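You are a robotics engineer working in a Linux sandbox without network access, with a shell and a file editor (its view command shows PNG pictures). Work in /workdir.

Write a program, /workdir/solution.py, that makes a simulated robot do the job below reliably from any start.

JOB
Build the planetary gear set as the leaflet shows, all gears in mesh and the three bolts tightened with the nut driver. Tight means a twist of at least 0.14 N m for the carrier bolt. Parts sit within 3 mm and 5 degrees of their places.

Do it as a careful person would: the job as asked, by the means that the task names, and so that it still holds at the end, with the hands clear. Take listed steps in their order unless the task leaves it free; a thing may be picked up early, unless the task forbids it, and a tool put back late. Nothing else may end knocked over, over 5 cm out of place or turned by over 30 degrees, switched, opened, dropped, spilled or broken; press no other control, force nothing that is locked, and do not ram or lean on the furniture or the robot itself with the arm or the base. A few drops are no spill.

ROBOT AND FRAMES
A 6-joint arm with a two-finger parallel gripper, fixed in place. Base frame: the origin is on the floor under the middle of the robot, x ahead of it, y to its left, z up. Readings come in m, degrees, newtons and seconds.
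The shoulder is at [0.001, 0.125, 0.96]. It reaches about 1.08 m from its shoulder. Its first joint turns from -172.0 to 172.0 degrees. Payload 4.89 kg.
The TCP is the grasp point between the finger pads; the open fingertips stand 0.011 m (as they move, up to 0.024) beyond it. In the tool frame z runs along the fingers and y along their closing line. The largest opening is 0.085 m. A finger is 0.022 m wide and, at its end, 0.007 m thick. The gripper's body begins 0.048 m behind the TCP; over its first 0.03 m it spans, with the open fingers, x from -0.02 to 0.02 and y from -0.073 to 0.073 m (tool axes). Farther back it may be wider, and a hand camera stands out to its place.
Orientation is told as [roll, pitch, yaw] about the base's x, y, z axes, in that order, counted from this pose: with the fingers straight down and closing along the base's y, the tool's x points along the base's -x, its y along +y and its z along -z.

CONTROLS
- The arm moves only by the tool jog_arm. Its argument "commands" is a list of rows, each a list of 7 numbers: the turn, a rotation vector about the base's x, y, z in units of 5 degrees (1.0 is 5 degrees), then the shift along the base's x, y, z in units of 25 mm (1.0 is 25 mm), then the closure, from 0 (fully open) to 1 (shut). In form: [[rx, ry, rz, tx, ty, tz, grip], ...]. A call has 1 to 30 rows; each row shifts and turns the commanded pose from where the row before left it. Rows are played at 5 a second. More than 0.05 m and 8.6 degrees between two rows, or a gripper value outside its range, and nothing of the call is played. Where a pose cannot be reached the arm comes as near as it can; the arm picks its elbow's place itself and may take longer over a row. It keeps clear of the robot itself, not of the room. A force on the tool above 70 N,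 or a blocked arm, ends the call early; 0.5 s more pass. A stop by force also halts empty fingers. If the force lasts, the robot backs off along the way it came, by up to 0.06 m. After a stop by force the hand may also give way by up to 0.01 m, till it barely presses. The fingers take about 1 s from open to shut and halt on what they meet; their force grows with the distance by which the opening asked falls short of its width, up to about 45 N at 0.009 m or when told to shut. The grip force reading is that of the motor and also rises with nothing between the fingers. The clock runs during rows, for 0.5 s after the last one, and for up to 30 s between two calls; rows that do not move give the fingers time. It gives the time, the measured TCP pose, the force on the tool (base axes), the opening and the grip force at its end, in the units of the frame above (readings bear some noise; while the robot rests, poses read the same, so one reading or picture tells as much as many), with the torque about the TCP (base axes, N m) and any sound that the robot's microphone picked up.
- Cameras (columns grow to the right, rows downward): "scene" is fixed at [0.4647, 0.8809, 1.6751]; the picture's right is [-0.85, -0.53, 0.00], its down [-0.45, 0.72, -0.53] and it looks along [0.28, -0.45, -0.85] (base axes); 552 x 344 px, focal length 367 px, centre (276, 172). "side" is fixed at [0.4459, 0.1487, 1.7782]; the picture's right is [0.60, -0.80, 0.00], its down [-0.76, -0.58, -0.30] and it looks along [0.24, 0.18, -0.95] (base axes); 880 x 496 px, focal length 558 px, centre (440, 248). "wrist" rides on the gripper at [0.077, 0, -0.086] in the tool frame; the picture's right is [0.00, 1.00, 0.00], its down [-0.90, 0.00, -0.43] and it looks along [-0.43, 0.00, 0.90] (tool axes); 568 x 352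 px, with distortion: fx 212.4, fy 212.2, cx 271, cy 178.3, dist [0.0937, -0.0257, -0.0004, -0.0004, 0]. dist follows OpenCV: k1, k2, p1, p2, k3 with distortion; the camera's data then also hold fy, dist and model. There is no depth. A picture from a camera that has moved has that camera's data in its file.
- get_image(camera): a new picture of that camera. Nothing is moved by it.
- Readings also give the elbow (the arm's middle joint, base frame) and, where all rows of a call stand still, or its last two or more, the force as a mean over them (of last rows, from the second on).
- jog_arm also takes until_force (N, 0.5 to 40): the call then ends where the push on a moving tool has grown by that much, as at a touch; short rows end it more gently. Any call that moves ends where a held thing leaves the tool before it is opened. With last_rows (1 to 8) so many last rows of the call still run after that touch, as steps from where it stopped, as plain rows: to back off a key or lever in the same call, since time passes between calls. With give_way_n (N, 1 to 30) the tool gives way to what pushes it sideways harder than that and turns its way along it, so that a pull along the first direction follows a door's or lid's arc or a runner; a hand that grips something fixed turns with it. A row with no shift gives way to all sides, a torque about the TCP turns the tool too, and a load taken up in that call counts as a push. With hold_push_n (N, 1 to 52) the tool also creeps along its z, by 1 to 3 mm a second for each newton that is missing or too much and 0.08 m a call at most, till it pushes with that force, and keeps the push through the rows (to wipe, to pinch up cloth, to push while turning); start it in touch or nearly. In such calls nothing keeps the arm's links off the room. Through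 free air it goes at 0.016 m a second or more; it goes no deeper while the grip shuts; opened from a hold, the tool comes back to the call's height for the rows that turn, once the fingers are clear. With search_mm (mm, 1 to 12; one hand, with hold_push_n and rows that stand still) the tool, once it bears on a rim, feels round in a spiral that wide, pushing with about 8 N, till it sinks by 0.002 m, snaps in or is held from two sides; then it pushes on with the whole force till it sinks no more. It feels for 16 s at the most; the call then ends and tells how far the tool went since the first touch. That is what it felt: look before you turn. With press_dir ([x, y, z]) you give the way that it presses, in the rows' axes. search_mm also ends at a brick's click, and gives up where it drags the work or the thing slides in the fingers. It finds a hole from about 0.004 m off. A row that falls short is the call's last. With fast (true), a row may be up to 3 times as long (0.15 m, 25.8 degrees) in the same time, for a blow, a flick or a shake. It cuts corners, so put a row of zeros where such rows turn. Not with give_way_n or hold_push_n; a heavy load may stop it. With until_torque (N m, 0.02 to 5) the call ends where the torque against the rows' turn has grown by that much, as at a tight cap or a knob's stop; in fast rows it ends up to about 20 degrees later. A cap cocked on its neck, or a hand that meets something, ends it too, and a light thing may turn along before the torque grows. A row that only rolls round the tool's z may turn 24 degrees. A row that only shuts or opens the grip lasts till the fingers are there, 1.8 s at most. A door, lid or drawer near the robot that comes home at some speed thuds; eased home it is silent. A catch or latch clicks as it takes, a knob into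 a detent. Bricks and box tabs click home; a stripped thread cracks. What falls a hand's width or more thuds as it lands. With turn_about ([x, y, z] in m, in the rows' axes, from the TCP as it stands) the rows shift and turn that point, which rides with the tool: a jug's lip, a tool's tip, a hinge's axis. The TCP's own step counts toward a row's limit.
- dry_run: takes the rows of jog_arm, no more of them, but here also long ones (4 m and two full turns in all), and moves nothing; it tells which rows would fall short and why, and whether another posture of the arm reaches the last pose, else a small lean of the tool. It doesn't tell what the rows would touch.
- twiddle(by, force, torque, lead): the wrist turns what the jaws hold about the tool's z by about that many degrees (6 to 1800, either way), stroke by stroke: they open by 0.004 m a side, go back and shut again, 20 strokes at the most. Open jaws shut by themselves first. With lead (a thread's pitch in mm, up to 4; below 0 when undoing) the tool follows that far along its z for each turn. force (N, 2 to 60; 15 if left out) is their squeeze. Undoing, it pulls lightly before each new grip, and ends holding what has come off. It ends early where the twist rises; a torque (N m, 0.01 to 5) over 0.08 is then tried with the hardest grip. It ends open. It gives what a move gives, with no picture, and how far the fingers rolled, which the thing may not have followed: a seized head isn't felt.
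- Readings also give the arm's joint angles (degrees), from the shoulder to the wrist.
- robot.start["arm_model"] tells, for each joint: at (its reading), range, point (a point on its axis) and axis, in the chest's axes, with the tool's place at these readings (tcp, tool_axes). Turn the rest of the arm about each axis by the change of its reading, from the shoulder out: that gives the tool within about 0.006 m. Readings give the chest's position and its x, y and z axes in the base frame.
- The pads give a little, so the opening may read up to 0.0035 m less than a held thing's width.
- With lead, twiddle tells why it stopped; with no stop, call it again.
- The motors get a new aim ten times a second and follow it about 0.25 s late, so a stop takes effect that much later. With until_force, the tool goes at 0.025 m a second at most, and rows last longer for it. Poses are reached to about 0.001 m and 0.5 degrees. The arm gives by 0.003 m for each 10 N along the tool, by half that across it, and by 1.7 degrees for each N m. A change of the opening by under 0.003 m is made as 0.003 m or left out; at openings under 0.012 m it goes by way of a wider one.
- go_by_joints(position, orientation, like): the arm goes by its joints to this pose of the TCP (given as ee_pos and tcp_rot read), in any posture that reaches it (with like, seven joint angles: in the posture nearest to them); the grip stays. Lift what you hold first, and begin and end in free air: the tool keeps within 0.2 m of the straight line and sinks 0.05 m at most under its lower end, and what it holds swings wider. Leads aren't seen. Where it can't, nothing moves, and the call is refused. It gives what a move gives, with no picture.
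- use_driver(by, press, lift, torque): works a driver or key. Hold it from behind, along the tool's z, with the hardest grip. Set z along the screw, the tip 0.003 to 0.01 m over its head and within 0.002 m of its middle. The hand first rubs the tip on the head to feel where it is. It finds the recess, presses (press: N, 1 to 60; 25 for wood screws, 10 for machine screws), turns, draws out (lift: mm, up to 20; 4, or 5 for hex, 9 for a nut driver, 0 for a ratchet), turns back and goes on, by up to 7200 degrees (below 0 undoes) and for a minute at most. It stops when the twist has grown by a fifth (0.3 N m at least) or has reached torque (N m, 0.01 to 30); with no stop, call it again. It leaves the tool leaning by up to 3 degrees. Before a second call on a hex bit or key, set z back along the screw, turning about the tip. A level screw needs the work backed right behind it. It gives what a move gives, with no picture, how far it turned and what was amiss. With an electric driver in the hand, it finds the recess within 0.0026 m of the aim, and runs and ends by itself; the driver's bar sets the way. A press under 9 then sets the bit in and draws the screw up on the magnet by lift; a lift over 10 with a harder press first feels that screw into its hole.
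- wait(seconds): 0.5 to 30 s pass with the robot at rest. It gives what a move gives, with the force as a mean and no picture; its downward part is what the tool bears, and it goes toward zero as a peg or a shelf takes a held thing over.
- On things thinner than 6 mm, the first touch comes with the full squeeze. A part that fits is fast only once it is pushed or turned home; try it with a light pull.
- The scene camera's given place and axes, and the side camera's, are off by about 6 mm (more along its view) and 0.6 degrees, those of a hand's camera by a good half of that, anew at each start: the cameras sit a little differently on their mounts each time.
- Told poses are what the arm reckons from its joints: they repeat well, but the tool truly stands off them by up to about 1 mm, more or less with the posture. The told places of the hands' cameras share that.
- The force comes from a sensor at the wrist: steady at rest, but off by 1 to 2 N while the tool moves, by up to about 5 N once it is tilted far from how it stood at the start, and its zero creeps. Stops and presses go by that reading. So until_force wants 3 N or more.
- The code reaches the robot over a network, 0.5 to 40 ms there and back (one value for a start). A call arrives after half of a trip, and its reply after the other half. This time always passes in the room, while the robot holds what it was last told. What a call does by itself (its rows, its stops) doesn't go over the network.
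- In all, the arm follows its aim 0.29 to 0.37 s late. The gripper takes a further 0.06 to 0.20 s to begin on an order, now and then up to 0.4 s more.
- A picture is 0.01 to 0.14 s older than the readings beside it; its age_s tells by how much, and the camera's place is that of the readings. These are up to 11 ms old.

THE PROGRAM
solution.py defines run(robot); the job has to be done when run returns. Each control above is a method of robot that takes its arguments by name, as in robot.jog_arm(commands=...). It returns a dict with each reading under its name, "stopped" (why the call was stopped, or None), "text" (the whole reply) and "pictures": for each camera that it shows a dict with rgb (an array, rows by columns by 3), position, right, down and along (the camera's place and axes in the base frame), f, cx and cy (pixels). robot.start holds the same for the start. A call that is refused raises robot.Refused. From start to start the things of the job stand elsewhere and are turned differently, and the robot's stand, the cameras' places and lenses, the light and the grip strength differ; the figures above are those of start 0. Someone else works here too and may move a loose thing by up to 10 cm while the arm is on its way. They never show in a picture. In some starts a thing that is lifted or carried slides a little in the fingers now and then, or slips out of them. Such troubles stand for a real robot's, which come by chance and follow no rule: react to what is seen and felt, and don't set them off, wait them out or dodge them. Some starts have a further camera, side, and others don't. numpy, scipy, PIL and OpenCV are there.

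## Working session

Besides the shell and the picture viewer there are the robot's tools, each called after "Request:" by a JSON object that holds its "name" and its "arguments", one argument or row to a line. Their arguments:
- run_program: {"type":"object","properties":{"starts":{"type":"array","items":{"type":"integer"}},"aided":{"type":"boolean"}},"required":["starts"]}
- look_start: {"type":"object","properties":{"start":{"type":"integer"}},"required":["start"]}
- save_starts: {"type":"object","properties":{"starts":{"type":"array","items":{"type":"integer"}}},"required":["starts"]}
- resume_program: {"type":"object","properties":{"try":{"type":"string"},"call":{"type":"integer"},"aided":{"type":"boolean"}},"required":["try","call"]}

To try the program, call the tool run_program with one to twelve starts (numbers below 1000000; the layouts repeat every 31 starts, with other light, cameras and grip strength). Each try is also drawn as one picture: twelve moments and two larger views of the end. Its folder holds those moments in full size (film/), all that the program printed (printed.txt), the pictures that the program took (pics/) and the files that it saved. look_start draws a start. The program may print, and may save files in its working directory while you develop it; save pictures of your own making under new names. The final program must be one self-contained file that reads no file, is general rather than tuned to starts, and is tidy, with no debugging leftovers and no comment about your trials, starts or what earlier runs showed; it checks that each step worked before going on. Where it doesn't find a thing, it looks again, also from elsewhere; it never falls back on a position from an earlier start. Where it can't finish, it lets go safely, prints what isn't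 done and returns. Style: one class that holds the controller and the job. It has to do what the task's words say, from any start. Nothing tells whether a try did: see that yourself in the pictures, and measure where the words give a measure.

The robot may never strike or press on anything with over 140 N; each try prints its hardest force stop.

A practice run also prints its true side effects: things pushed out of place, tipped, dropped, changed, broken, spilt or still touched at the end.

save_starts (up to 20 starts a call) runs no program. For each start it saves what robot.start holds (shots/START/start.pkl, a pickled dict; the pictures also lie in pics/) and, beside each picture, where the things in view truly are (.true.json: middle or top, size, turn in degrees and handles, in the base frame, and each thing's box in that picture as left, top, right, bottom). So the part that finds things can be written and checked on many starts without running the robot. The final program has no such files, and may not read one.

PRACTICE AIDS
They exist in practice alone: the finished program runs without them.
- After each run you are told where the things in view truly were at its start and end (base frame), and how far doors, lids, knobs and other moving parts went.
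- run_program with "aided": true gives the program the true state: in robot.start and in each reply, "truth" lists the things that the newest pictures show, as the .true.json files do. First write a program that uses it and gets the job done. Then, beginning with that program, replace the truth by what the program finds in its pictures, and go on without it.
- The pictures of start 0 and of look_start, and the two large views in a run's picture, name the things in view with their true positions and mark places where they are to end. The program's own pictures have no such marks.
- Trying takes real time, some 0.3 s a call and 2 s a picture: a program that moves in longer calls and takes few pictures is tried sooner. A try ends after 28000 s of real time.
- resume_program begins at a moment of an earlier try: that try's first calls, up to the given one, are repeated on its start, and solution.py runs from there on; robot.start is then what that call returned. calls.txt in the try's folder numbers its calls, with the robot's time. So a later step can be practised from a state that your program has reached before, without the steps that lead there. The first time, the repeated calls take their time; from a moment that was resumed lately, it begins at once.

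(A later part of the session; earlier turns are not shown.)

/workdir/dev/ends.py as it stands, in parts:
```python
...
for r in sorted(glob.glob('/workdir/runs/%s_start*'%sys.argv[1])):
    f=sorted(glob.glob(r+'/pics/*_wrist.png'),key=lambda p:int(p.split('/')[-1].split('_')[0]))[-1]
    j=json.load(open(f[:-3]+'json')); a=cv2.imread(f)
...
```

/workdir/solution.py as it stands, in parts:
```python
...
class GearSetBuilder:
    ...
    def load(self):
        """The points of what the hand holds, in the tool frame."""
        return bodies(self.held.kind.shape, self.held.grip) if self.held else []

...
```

```bash
cd /workdir && cat > dev/multi.py <<'E'
import sys,cv2,numpy as np,json
ims=[]
for a in sys.argv[2:]:
    s,ns=a.split(':')
    for n in ns.split(','):
        p='/workdir/runs/%s_start%s/pics/%03d_wrist.'%(sys.argv[1],s,int(n))
        im=cv2.imread(p+'png'); j=json.load(open(p+'json'))
        f=j.get('f',j.get('fx')); cx,cy=j['cx'],j['cy']; half=0.55*f
        M=np.array([[half/125,0,cx-half],[0,half/125,cy+0.08*f-half]])
        b=cv2.warpAffine(im,M,(250,250),flags=cv2.INTER_CUBIC|cv2.WARP_INVERSE_MAP); b=(255*(b/255.)**0.7).astype(np.uint8)
        cv2.putText(b,s+':'+n,(3,15),0,.5,(0,255,255),1); ims.append(b)
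while len(ims)%6: ims.append(ims[0]*0)
cv2.imwrite('/tmp/o.png',np.vstack([np.hstack(ims[i:i+6]) for i in range(0,len(ims),6)]))
E
python3 dev/multi.py 082 594:157,163,168 594:287,293,298 594:745,750,755 595:604,609,615 596:613,615,620 596:729,735,740 597:310,316,321 600:430,436,443 606:177,183,188 611:427,433,438; cp /tmp/o.png /tmp/o1.png
python3 dev/multi.py 082 598:276,282,287 598:326,328,334 598:372,376,380 598:416,419,422,434,436,436 598:578,581,583,595,597,597 599:331,336,343 599:468,471,473,480,482; cp /tmp/o.png /tmp/o2.png; sed -n 1100,1880p solution.py | sed -n 430,790p
```

```text
            return self.stand_driver()
        if self.held.kind is BOLT and self.held.purpose != MOVE:
            return self.stand_in_rack()
        return self.set_down()

    def take(self, kind):
        """Takes a loose part of a kind, first moving it or standing it up if it can't be used as it is."""
        waiting = self.candidates(kind)
        for _ in range(12):
            if not waiting:
                break
            thing = waiting.pop(0)
            grasp = self.approach(thing)
            if grasp and thing.kind is kind:
                self.pick(thing, grasp)
                if grasp.purpose == FIT:
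                    return
                waiting.insert(0, self.put_down())
        raise RuntimeError(f"there is no {kind.name} in sight that the fingers can take")

    def candidates(self, kind):
        """The loose things that may be of a kind, the likeliest first; doubtful ones count only if the sure ones are too few."""
        def doubt(thing):
            distrust = self.distrust(thing)
            return (-min(thing.score - distrust, 0.35), thing.kind is not kind, distrust, thing.score < 0.45,
                    level_gap(thing.pose.origin, SHOULDER))

        alike = [thing for thing in self.things
                 if thing.kind is kind or thing.kind.colour == kind.colour == "brass" and not thing.checked]
        sure = [thing for thing in alike if thing.kind is kind and thing.score - self.distrust(thing) > 0.65]
        enough = len(sure) + sum(part.kind is kind for part in self.fitted) >= kind.count
        return sorted(sure if enough else alike, key=doubt)

    # ------------------------------------------------------------ fitting

    def way_to_seat(self, base, seat, spins):
        """A seat in a thing, turned by that one of the spins which leaves the hand the most room."""
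        relief, opening, options = self.relief(without=base), self.held.width + 6, []
        for spin in spins:
            goal = compose(seat, frame(ORIGIN, turned(spin)))
            hand = hand_holding(self.held.grip, compose(base.pose, goal))
            margin = margin_at(relief, hand, opening)
            if margin:
                cost = crowding(base, hand, opening) + 1 / margin + 0.001 * abs(wrap(hand[3] - bearing(hand[:3] - SHOULDER)))
                options.append((cost, spin, goal))
        if not options:
            raise RuntimeError(f"the hand has no room to seat the {self.held.kind.name}")
        return min(options)[-1]

    def check_grip(self, views):
        """Measures the held part's pose in the fingers.

        To the camera a slide along the fingers looks like a shift across them; only a small shift is believed.
        """
        kind, grip = self.held.kind, self.held.grip
        local = suited([changed(view, eye=relative(view.tool, frame(view.eye)).origin, axes=view.axes @ view.tool.axes)
                        for view in views], kind)
        if kind is RING:
            pivot = (fingertip(self.held.width) - 5) * UP
            guesses = [nudged(grip, np.array([0, 0, 0, sag, 0, turn]), pivot)
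                       for sag in np.arange(-4, 4.1, 0.5) for turn in np.arange(-3, 3.1, 0.75)]
            grip = refine(local, kind.shape, search(local, kind.shape, guesses, 0), (0.3, 0.3, 0.2, 1, 0.5, 1), pivot)
        elif kind is BOLT and self.held.purpose == RAISE:
            pivot = to_world(grip, (kind.grip[1] - 1) * UP)
            guesses = [nudged(grip, np.array([*(slide * grip.axes[:, 2]), skew, tilt, 0]), pivot)
                       for tilt in range(-42, 43, 3) for slide in (-1, 0, 1) for skew in (0, 6, -6)]
            found = refine(local, kind.shape, search(local, kind.shape, guesses, 0), (0.5, 0.6, 0.5, 6, 5, 2), pivot)
            if not self.held.seen or score_of(local, kind.shape, found) > score_of(local, kind.shape, grip) + 0.15:
                grip = found
        elif kind is DRIVER and self.held.purpose == FIT:
            local, pivot = [changed(view, clear=np.ones_like(view.clear)) for view in local[-1:]], 10 * UP
            guesses = [nudged(grip, np.array([*(-slide * grip.axes[:, 2]), 0, tilt, 0]), pivot)
                       for slide in range(-6, 18) for tilt in np.arange(-3, 3.1, 1.5)]
            grip = refine(local, DRIVER_ENDS, search(local, DRIVER_ENDS, guesses, 0), (0, 0, 3, 0, 3, 0), pivot)
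        elif kind not in (BOLT, DRIVER):
            guesses = [nudged(grip, np.array([0, 0, slide, 0, 0, turn]))
                       for slide in np.arange(-9, 15, 0.5) for turn in (range(-6, 7, 2) if kind is PLATE else (0,))]
            slid = search(local[-1:], kind.shape, guesses, 0)
            if not -3.4 < slid.origin[2] - grip.origin[2] < 2.9:
                grip, local = slid, local[-1:]
            grip = refine(local, kind.shape, search(local, kind.shape, [grip], 3, 0.5), (2, 2, 0, 0, 0, 2 * (kind is PLATE)))
        self.held.grip, self.held.seen = grip, True

    def views_over(self, hand, thing):
        """Two views from over a hand pose, in which a thing and the held part are measured."""
        views = [self.look_from(self.beside(hand)), self.look_from(hand)]
        self.check_grip(views)
        views = [self.past_load(view) for view in views]
        self.measure(thing, views)
        return views

    def planet_phase(self, views):
        """The mean angle by which the fitted planets' teeth stand off the carrier's axes."""
        carrier = self.the(CARRIER)
        phases = [tooth_phase(views, compose(carrier.pose, frame(pin + GEAR_SEAT * UP)), PLANET.teeth) for pin in PINS]
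        teeth = PLANET.teeth.count
        return bearing(sum(clarity * heading(teeth * phase) for phase, clarity in phases)) / teeth

    def bring(self, pose):
        """Moves the held part to a pose, as exactly as the arm's steps allow."""
        goal = hand_holding(self.held.grip, pose)
        goal[3] = self.aim[3] + wrap(goal[3] - self.aim[3])
        for _ in range(3):
            self.move(goal)
            if level_gap(pose.origin, compose(hand_frame(self.hand), self.held.grip).origin) < 0.65:
                break

    def insert(self, seat, depth):
        """Lowers the held part into a seat that it meets at a depth above it, feeling round if it lands on a rim.

        A washer, or a part that was raised from its side, turns in the fingers at a light push, so it is lowered more gently.
        The ring is held by one side; a moment on the hand tells that its far side is propped on a planet.
        The fingertips always stop short of the carrier's floor.
        """
        kind, raised = self.held.kind, self.held.purpose == RAISE
        enough = 2 if kind in (PLATE, BOLT) else max(depth - 8, depth / 2)
        tries = [(shift, 0) for shift in (LONG_SHIFTS if raised else ROUND_SHIFTS)]
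        if kind in (SUN, RING):
            tries[5:5] = [(ORIGIN, share * 360 / kind.teeth.count) for share in (0.2, -0.2, 0.4, -0.4)]
        for count, (shift, turn) in enumerate(tries):
            hand = hand_holding(self.held.grip, seat)
            tips = to_world(hand_frame(hand), np.vstack(gripper(round(self.opening)).fingers))[:, 2].min()
            height, overshoot = hand[2], min(0 if kind.drop else 1.5, tips - self.bench - CARRIER_FLOOR - 3)
            self.bring(frame(seat.origin + (depth + 3) * UP + turned(self.aim[3]) @ shift, turned(turn) @ seat.axes))
            hanging = self.reply["moment"]
            left = self.lower(height - overshoot, *((4, 1.2) if raised else (8, 3))) - overshoot
            if 2 < left < depth - (1 if raised else 5):
                left = self.lower(height - overshoot, 8 if raised or kind is WASHER else 15) - overshoot
            propped = kind is RING and level_gap(self.reply["moment"], hanging) > 0.35
            if left < enough and not propped:
                return
            self.move(np.array([*self.aim[:2], height + depth + 3, *self.aim[3:]]))
            if not raised and (kind is DRIVER or count % 4 == 1):
                self.check_grip([self.look()])
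        raise RuntimeError(f"the {kind.name} doesn't go into its seat")

    def bring_to_seat(self, kind, seat, depth):
        """Takes a part and lets it go in a seat, which is given in the carrier's frame."""
        self.take(kind)
        if kind is RING:
            self.check_grip([self.look()])
        carrier = self.the(CARRIER)
        period = kind.period or (360 / kind.teeth.count if kind.teeth else 5)
        goal = self.way_to_seat(carrier, frame(seat.origin + kind.drop * UP, seat.axes), np.arange(0, 360, period))
        hover = hand_holding(self.held.grip, compose(carrier.pose, goal))
        self.seat_in_doubt = True
        views = self.views_over(shifted(hover, max(depth + 12, 35) * UP), carrier)
        if kind in (SUN, RING):
            ratio = PLANET.teeth.count / kind.teeth.count * (1 if kind is RING else -1)
            goal = self.way_to_seat(carrier, goal, ratio * self.planet_phase(views) + period * np.arange(-1, 2))
        self.insert(compose(carrier.pose, goal), depth - kind.drop)
        if kind is BOLT:
            self.start_thread()
        else:
            self.let_go(4 if kind is RING else 6)
        self.rise(45)

    def start_thread(self):
        """Gives the held bolt its first turn with the fingers, which end open."""
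        self.held = None
        self.read(self.robot.twiddle(by=360, lead=THREAD_PITCH))
        self.aim, self.closure = self.hand.copy(), 1 - self.opening / FULL_OPENING

    def sits(self, kind, seat, view):
        """Whether a view shows a part of a kind in a seat."""
        carrier = self.the(CARRIER)
        shape = assembly_shape(self.fitted) + placed(kind.shape, seat, 0)
        carrier.pose = refine([view], shape, carrier.pose, (2, 2, 0, 0, 0, 2))
        shape = [changed(piece, weight=0) for piece in carrier.shape] + placed(kind.shape, seat)
        pose = refine(suited([view], kind), shape, carrier.pose, (2, 2, 0, 0, 0, 0))
        teeth_show = not kind.teeth or tooth_phase([view], compose(pose, seat), kind.teeth)[1] > 0.05
        score = score_of(suited([view], kind), shape, pose)
        cocked = kind is RING and recognise_fallen([view], kind, pose.origin, 3).score > score + 0.2
        return teeth_show and score > kind.seated_score and not cocked and level_gap(pose.origin, carrier.pose.origin) < 2.2

    def seen_in_seat(self, kind, seat, times):
        """Whether a part is seen in its seat so many times, from where the hand is and from two other sides."""
        others = [unwound(shifted(self.aim + turn * YAW, 10 * UP)) for turn in (90, -90)]
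        views = itertools.chain([self.look()], map(self.look_from, filter(reachable, others)))
        return times in itertools.accumulate(int(self.sits(kind, seat, view)) for view in views)

    def fit(self, kind, seat, depth):
        """Fits a part into a seat, unless an earlier try has left one there."""
        if self.seat_in_doubt:
            over = to_world(self.the(CARRIER).pose, seat.origin + (kind.height + 50) * UP)
            self.travel(np.array([*over, bearing(over - SHOULDER), 0.0, 0.0]))
        if not (self.seat_in_doubt and self.seen_in_seat(kind, seat, 2)):
            self.bring_to_seat(kind, seat, depth)
            if not self.seen_in_seat(kind, seat, 1):
                self.slip = Record(kind=kind, place=to_world(self.the(CARRIER).pose, seat.origin * [1, 1, 0]))
                raise RuntimeError(f"the {kind.name} doesn't sit in its seat")
        self.seat_in_doubt, carrier = False, self.the(CARRIER)
        self.fitted.append(Record(kind=kind, seat=seat, carrier_spin=spin_of(carrier.pose)))
        carrier.shape = assembly_shape(self.fitted)
        self.things = [thing for thing in self.things
                       if thing.kind is not kind or level_gap(middle_of(thing), to_world(carrier.pose, seat.origin)) > 8]

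    # ------------------------------------------------------------ tightening

    def aim_driver(self, post):
        """Brings the nut driver over the bolt in a post, and gives the place of its socket when that bolt is tight.

        From that height the carrier's spin shows poorly, so a small change in it is mostly disregarded.
        """
        carrier, seat = self.the(CARRIER), frame(post + SOCKET_SEAT * UP)
        goal, spin = compose(carrier.pose, self.way_to_seat(carrier, seat, np.arange(0, 360, 30))), spin_of(carrier.pose)
        self.views_over(shifted(hand_holding(self.held.grip, goal), 45 * UP), carrier)
        change = wrap(spin_of(carrier.pose) - spin)
        carrier.pose.axes = turned(spin + (change / 4 if abs(change) < 3 else change))
        return to_world(carrier.pose, seat.origin)

    def tighten(self, post):
        """Runs a started bolt down with the nut driver, stroke by stroke, and draws it tight."""
        if not self.held:
            self.take(DRIVER)
        seat = self.aim_driver(post)
        shifts = itertools.cycle(np.vstack([circle(1.3, count=6), ORIGIN, circle(2.6, count=8), ORIGIN]))
        shift, lowest, misses = ORIGIN, np.inf, 0
        for _ in range(26):
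            socket = self.held.grip.origin
            if abs(socket[2] - DRIVER_REACH) > 9 or misses > 2 and abs(socket[0]) > 2.5 or misses > 9:
                raise RuntimeError("the nut driver has shifted in the fingers")
            home = seat + shift + socket[2] * UP
            rest = self.wind_back(home)
            resisted = self.stroke()
            if resisted and self.draw_tight(rest):
                self.rise(25)
                bolt = next(part for part in self.fitted if part.kind is BOLT and level_gap(part.seat.origin, post) < 1)
                bolt.seat = frame(post + TIGHT_TIP * UP)
                self.the(CARRIER).shape = assembly_shape(self.fitted)
                return
            level = self.hand[2] - home[2]
            if level < SOCKET_DEPTH - 3 or level < lowest - 0.3 and not resisted:
                misses = 0
            else:
                shift, misses = next(shifts) if misses else shift, misses + 1
            if level > SOCKET_DEPTH - 3:
                lowest = min(lowest, level)
            self.check_grip([self.look()])
        raise RuntimeError("a bolt doesn't come tight")

    def wind_back(self, home):
        """Lifts the driver off the bolt and winds the wrist back; gives the twist that the sensor reads in free air.

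        home is the place of the hand when the socket sits on the tight bolt.
        """
        height = min(self.hand[2] + SOCKET_DEPTH + 3, home[2] + SOCKET_DEPTH + THREAD_LENGTH + 3)
        self.move(np.array([*home[:2], height, self.aim[3], 0, 0]))
        wound = arm_at(self.aim).swing + 162
        self.follow([self.aim + turn * YAW for turn in np.linspace(0, wound - self.aim[3], 17)[1:]])
        return self.reply["moment"][2]

    def stroke(self):
        """Presses the driver on the bolt and turns it as far as the wrist goes; tells whether it met resistance."""
        if self.play([self.aim - turn * YAW for turn in range(10, 301, 10)], hold_push_n=DRIVER_PUSH, until_torque=0.1):
            self.aim[2] = self.hand[2] - GIVE_PER_NEWTON * DRIVER_PUSH
            return False
        return True

    def draw_tight(self, rest):
        """Turns on in small steps; tells whether the bolt bears the final twist."""
        self.lower(self.hand[2] - SOCKET_DEPTH, 6)
        for _ in range(int(min(170 - arm_at(self.aim).twist, 36) / 3)):
            self.play([self.aim - 3 * YAW] * 3)
            if self.reply["moment"][2] - rest > FINAL_TWIST:
                self.move(self.aim + 3 * YAW)
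                return True
        return False

    def put_driver_back(self):
        if not self.held and lean_of(self.the(DRIVER).pose) > 45:
            self.take(DRIVER)
        if self.held:
            self.stand_driver()

    # ------------------------------------------------------------ the job

    def steps(self):
        """The leaflet's steps, each with what it achieves."""
        def fitting(kind, places, height, depth, spin=0.0):
            for place in places:
                seat = frame(place + height * UP, turned(spin))
                yield f"fit a {kind.name}", functools.partial(self.fit, kind, seat, depth)

        yield "find the parts", lambda: self.calibrate(self.survey())
        yield from fitting(WASHER, [ORIGIN], CARRIER_FLOOR, 15)
        yield from fitting(WASHER, PINS, CARRIER_FLOOR, 25)
        yield from fitting(NEEDLE, PINS, GEAR_SEAT, 23)
        yield from fitting(PLANET, PINS, GEAR_SEAT, 23)
        yield from fitting(SUN, [ORIGIN], GEAR_SEAT, 18)
        yield from fitting(RING, [ORIGIN], CARRIER_FLOOR, 20, 3.75)
        yield from fitting(PLATE, [ORIGIN], POST_TOP, 37)
        yield from fitting(BOLT, POSTS, TIGHT_TIP + THREAD_LENGTH, 10)
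        for post in POSTS:
            yield "tighten a bolt", functools.partial(self.tighten, post)
        yield "put the nut driver back", self.put_driver_back
        yield from fitting(THRUST, [ORIGIN], POST_TOP + PLATE.height, 17)

    def back_off(self):
        """Takes the hand up to where it is clear of all parts, and draws it in if the arm is at full stretch."""
        self.aim = self.hand.copy()
        way = self.line(self.aim, shifted(self.aim, max(self.bench + 170 - self.aim[2], 0) * UP), 15)
        self.play([within_reach(hand) for hand in way])

    def recover(self):
        """Draws the hand back, puts down what it still holds and looks over the bench anew."""
        self.back_off()
        if self.held and self.held.purpose == RAISE:
            self.held.purpose, self.held.release_pitch = MOVE, min(upright_pitch(self.held.grip) + 90, 60)
        if self.held:
            with contextlib.suppress(RuntimeError):
                self.put_down()
            self.back_off()
        self.survey()
        if self.held:
            self.put_down()

    def attempt(self, step):
        """Does a step, trying anew after a trouble; gives the last trouble if it can't be done."""
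        trouble = None
        for _ in range(10):
            try:
                if trouble:
                    self.recover()
                step()
                return None
            except (RuntimeError, ValueError, self.robot.Refused) as error:
                trouble = error
        return trouble

    def withdraw(self):
        """Lets go safely of whatever is held and takes the hand clear."""
        if self.held and self.attempt(lambda: self.held and self.put_down()) and self.held:
            self.lower(self.landing(self.aim)[2] - 2, 4)
            self.let_go(12)
        self.back_off()

    def build(self):
        steps = list(self.steps())
        while steps:
            trouble = self.attempt(steps[0][1])
            if trouble:
                print(f"Stopped because {trouble}. Not done: {'; '.join(name for name, _ in steps)}.")
                break
            steps.pop(0)
        else:
            print("The gear set is built and its bolts are tight.")
        self.withdraw()


def run(robot):
    GearSetBuilder(robot).build()
```

View /tmp/o1.png

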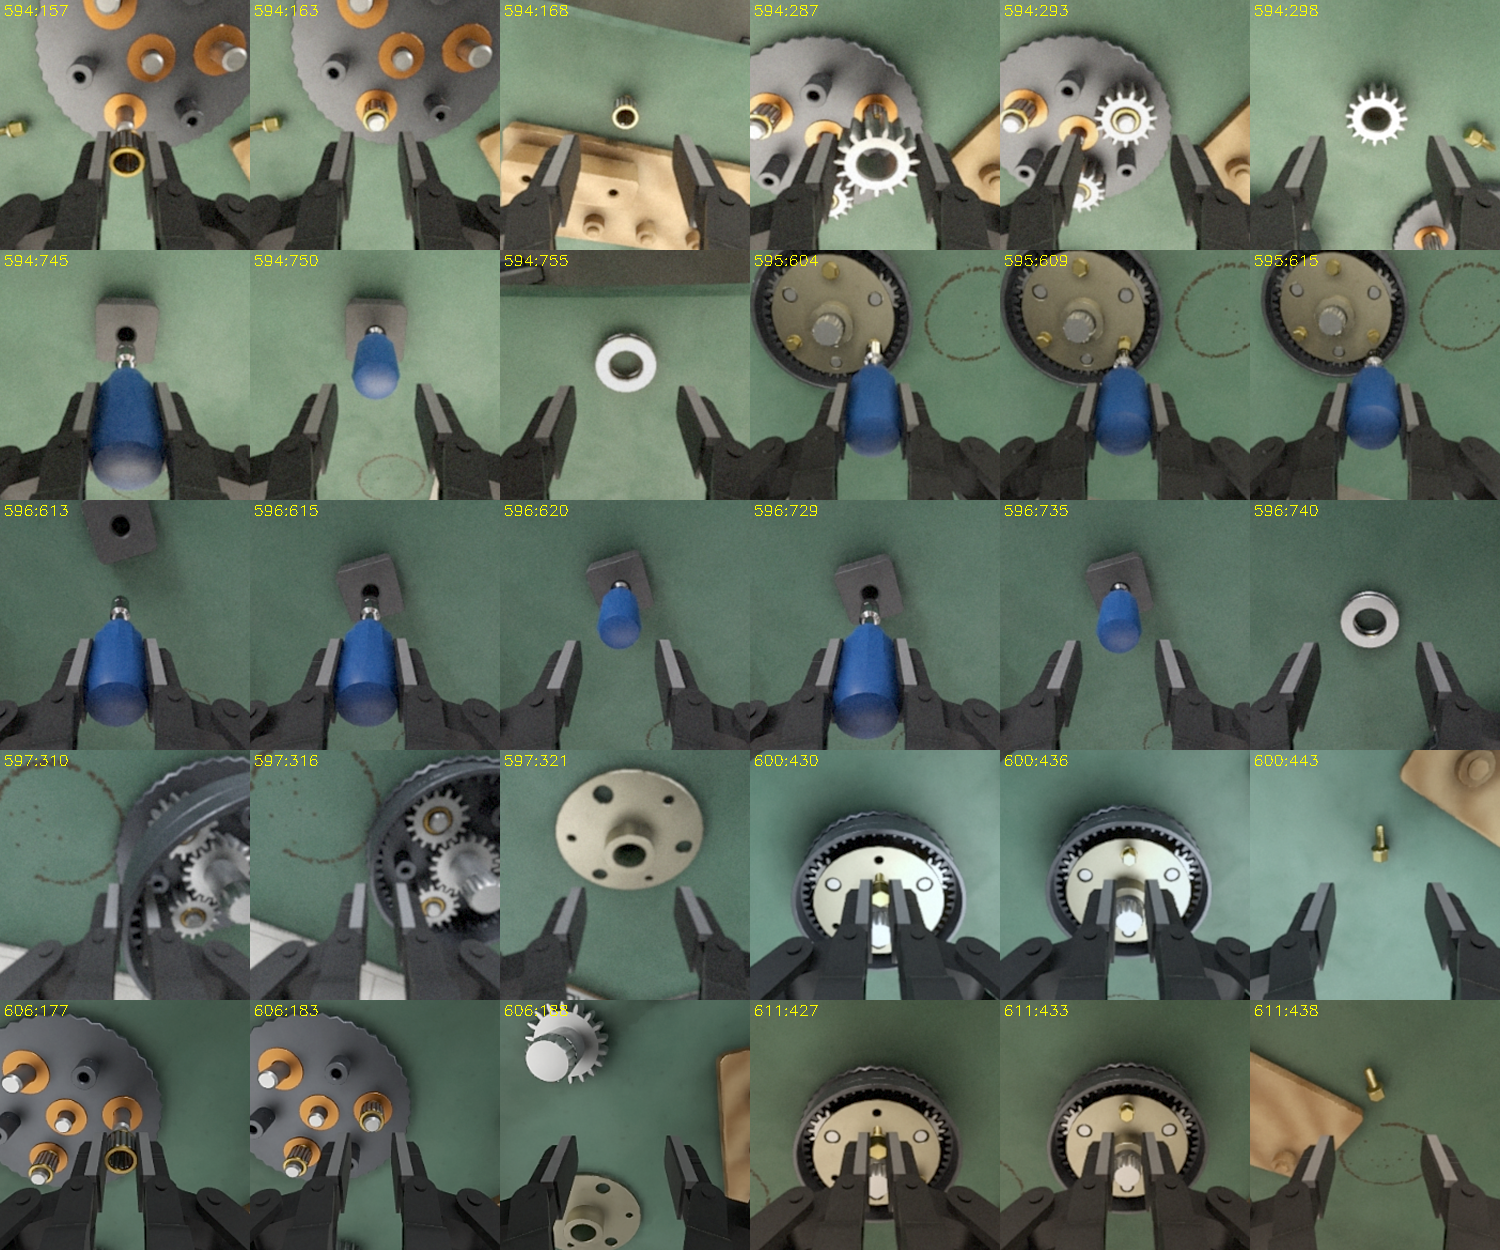

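View /tmp/o2.png

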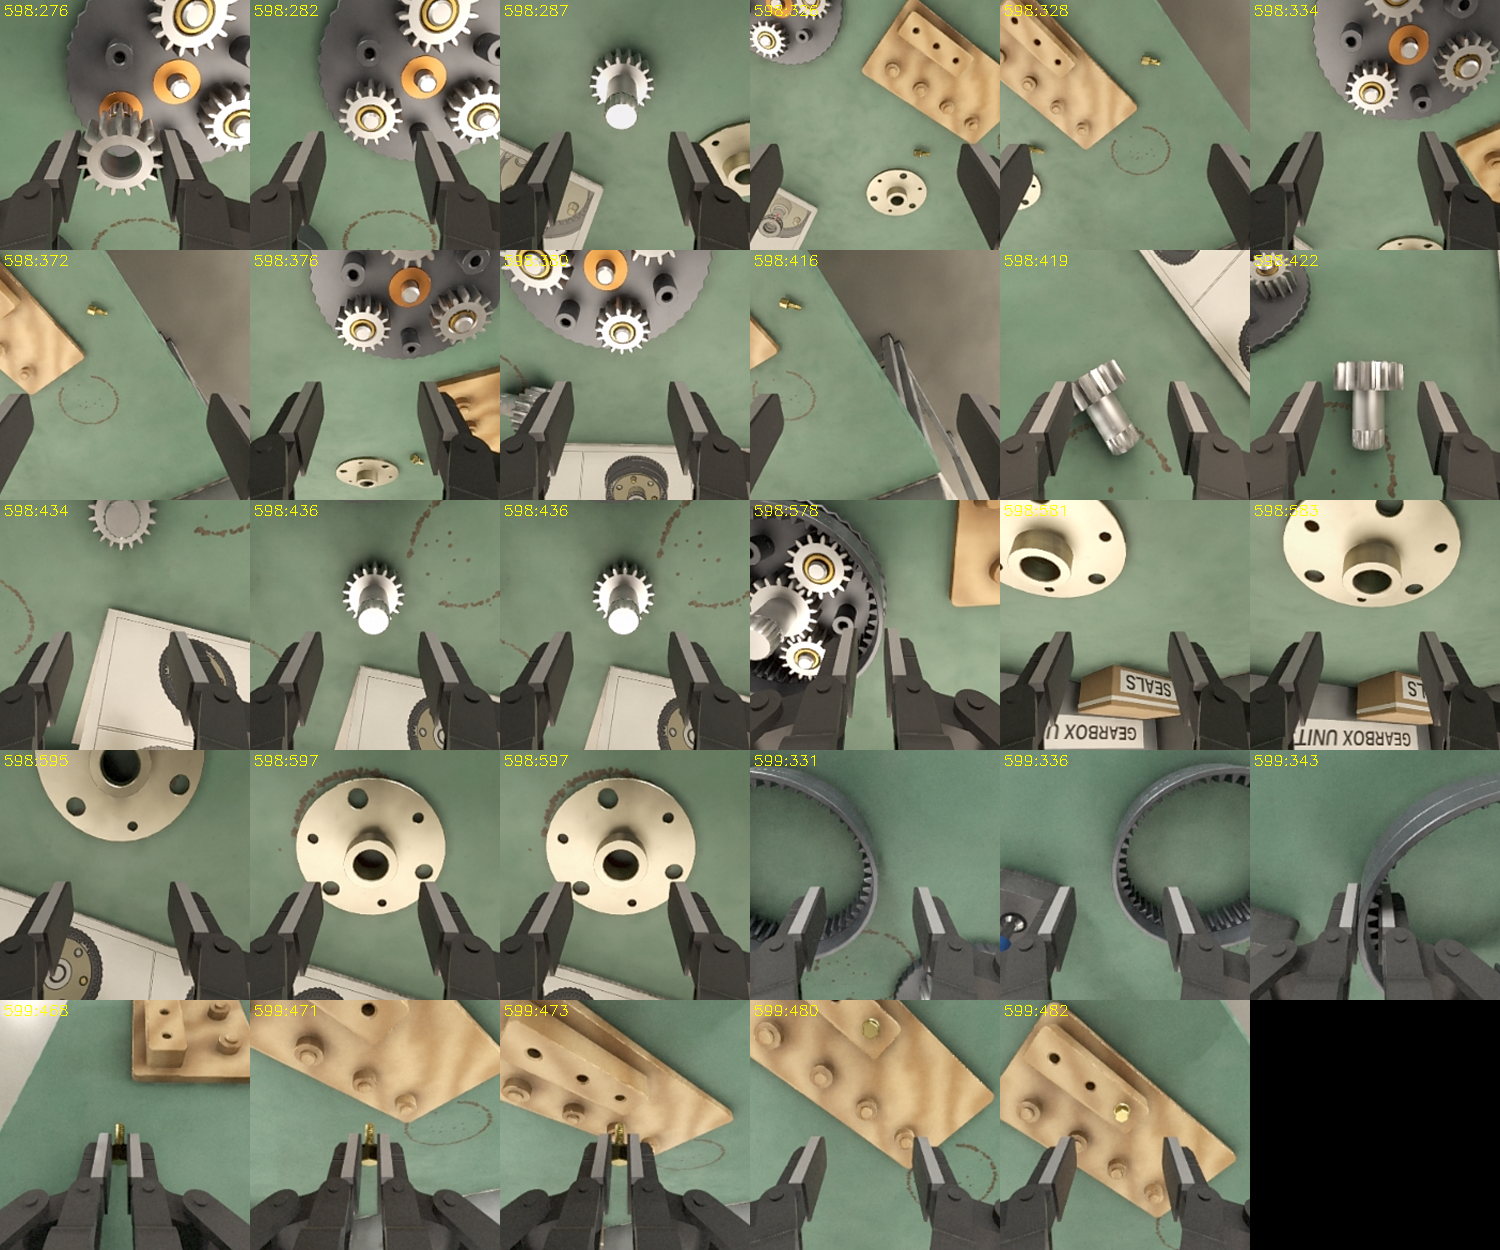

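```bash
cd /workdir && python3 - <<'E'
import glob,json,numpy as np,subprocess
args=[]
for s in (594,595,596,597,598,599,600,606,611):
    run='082_start%d'%s
    fs=sorted(glob.glob('/workdir/runs/%s/pics/*_wrist.json'%run),key=lambda p:int(p.split('/')[-1].split('_')[0]))[1:]
    P=[np.array(json.load(open(f))['position']) for f in fs]; nm=[f.split('/')[-1][:-11] for f in fs]
    i=0
    while i<len(P):
        j=i
        while j<len(P) and P[j][2]>1.04: j+=1
        if j-i>=7 and i>0:
            print(s,'before',nm[i-1],np.round(P[i-1]*1000),'survey',nm[i],nm[j-1],'after',nm[j],np.round(P[j]*1000),nm[j+1],np.round(P[j+1]*1000))
            args.append('%d:%s,%s'%(s,nm[i-1],nm[j+1]))
        i=max(j,i+1)
subprocess.run(['python3','dev/multi.py','082']+args)
E
```

```text
594 before 168 [421. 576. 899.] survey 181 211 after 215 [453. 574. 908.] 217 [423. 522. 898.]
594 before 298 [488. 246. 896.] survey 310 337 after 340 [586. 332. 906.] 342 [692. 309. 916.]
594 before 755 [411.  26. 894.] survey 766 795 after 797 [588. 370. 936.] 799 [695. 351. 946.]
595 before 615 [ 610. -642.  985.] survey 621 650 after 654 [ 280. -765.  935.] 656 [ 329. -779.  924.]
596 before 620 [605. -47. 979.] survey 624 653 after 656 [664. -50. 971.] 658 [604. -49. 962.]
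596 before 740 [492. 141. 894.] survey 752 780 after 783 [602. 310. 937.] 785 [707. 282. 947.]
597 before 321 [681. 605. 877.] survey 331 362 after 366 [604. 608. 900.] 368 [637. 638. 890.]
598 before 287 [777. 449. 916.] survey 299 328 after 332 [726. 335. 937.] 334 [694. 285. 927.]
598 before 334 [694. 285. 927.] survey 345 372 after 376 [702. 268. 915.] 378 [704. 459. 915.]
598 before 380 [637. 366. 915.] survey 384 416 after 419 [837. 212. 930.] 422 [855. 208. 928.]
598 before 436 [794. 123. 930.] survey 448 475 after 477 [638. 316. 943.] 479 [742. 286. 953.]
598 before 597 [758. 190. 900.] survey 609 640 after 642 [638. 317. 927.] 644 [742. 287. 937.]
599 before 343 [652.  59. 865.] survey 349 378 after 381 [759. 286. 920.] 383 [858. 245. 930.]
599 before 482 [546. 509. 926.] survey 493 520 after 523 [781. 320. 926.] 525 [884. 282. 937.]
600 before 443 [690. 454. 894.] survey 453 480 after 484 [724. 551. 884.] 486 [746. 505. 874.]
606 before 188 [747. 519. 899.] survey 194 222 after 226 [710. 501. 909.] 228 [662. 466. 900.]
611 before 438 [454. 674. 878.] survey 449 478 after 482 [468. 714. 906.] 484 [417. 683. 895.]
```

View /tmp/o.png

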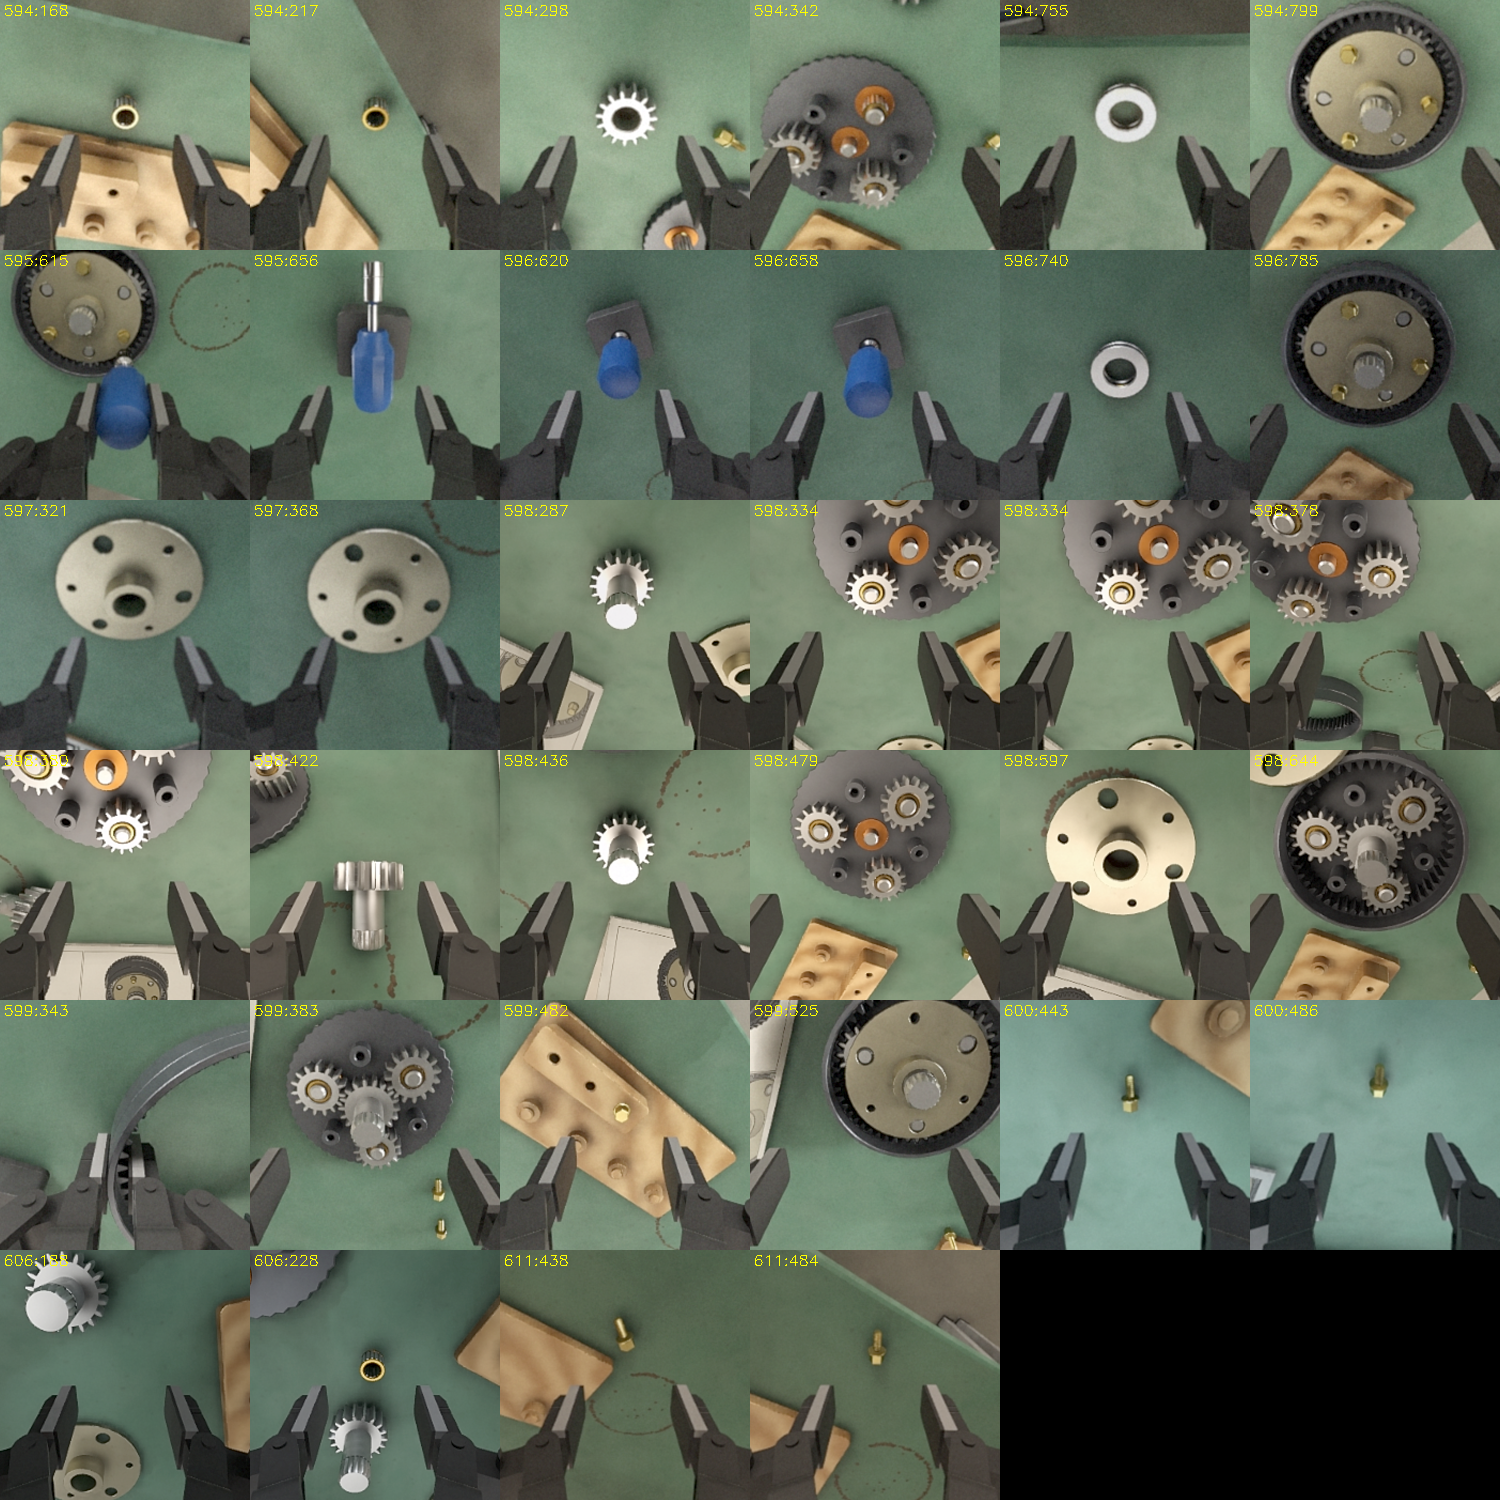

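View /workdir/runs/082_start595/film.png

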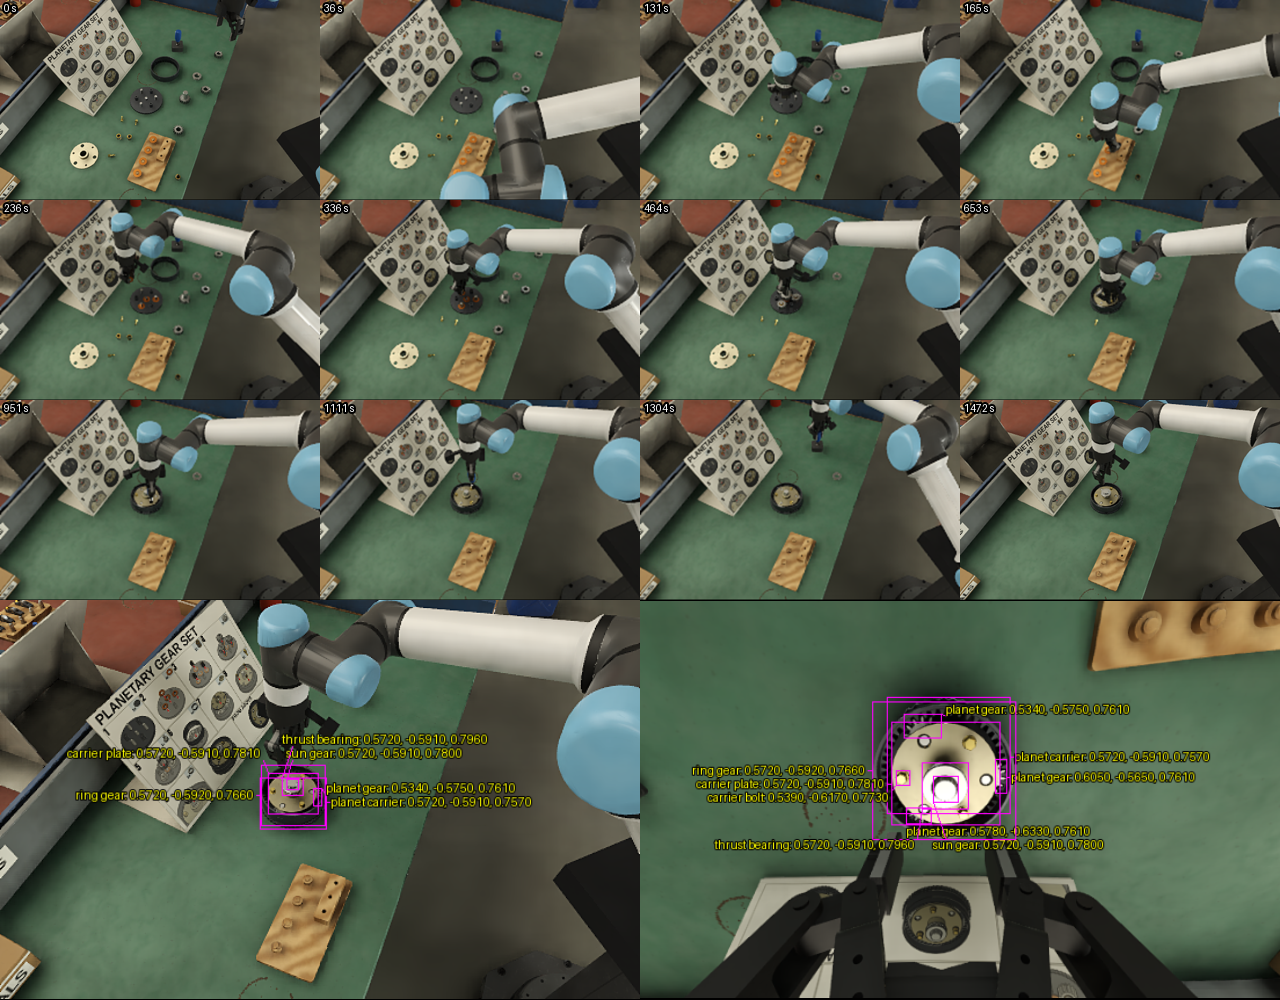

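```bash
cd /workdir && ls runs/082_start595/pics/*_wrist.png | sed 's/.*\///' | sort -n | tail -9 | tr '\n' ' '; python3 dev/multi.py 082 595:$(ls runs/082_start595/pics/*_wrist.png | sed 's/.*\///; s/_wrist.png//' | sort -n | tail -9 | head -6 | paste -sd,); echo; cmp solution.py runs/082_start611/solution.py && echo same-as-run; grep -n -i "open(\|imwrite\|imread\|pickle\|truth\|print(\|debug\|TODO\|start [0-9]" solution.py; sed -n 1,25p solution.py; grep -n "FINAL_TWIST" solution.py; grep -c "^class " solution.py
```

```text
750_wrist.png 752_wrist.png 754_wrist.png 759_wrist.png 762_wrist.png 765_wrist.png 772_wrist.png 774_wrist.png 779_wrist.png 
same-as-run
498:def footprint(chart, thing):
679:    for block in (footprint(chart, thing) for thing in things if thing.kind is BLOCK):
731:        ground = np.any([bare, *(footprint(chart, thing) for thing in things)], axis=0)
1286:            bare |= depth_within(chart, ~footprint(chart, thing)) < shadow
1871:                print(f"Stopped because {trouble}. Not done: {'; '.join(name for name, _ in steps)}.")
1875:            print("The gear set is built and its bolts are tight.")
"""Builds the planetary gear set of the leaflet with a six-joint arm and its wrist camera.

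Lengths are in millimetres and angles in degrees.  A hand pose is the array
[x, y, z, yaw, pitch, roll] of the TCP; a positive pitch lifts the camera over the fingers.
A part's pose is its origin, in the middle of its underside, and its axes.
"""
import contextlib
import functools
import itertools
from types import SimpleNamespace as Record

import cv2
import numpy as np
from scipy import ndimage, optimize
from scipy.spatial.transform import Rotation

ORIGIN = np.zeros(3)
UP = np.array([0.0, 0.0, 1.0])
YAW = np.array([0.0, 0.0, 0.0, 1.0, 0.0, 0.0])
FINGERS_DOWN = np.diag([-1.0, 1.0, -1.0])
NOMINAL_BENCH_HEIGHT = 740.0


# ---------------------------------------------------------------- geometry

1097:FINAL_TWIST = 0.24
1793:            if self.reply["moment"][2] - rest > FINAL_TWIST:
1
```

View /tmp/o.png

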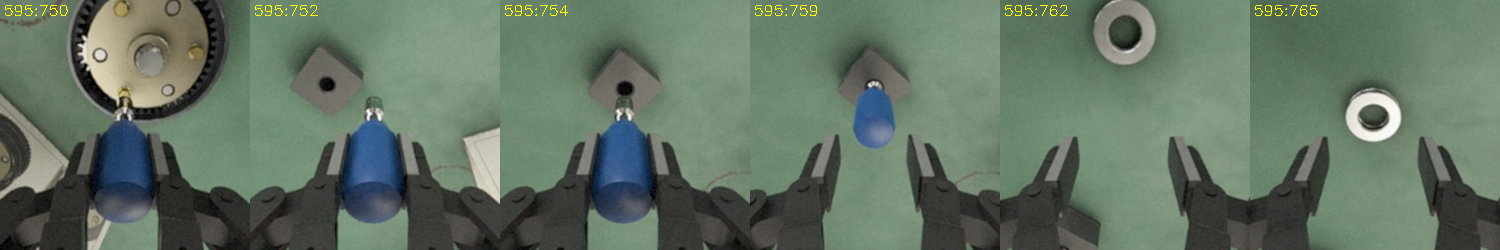

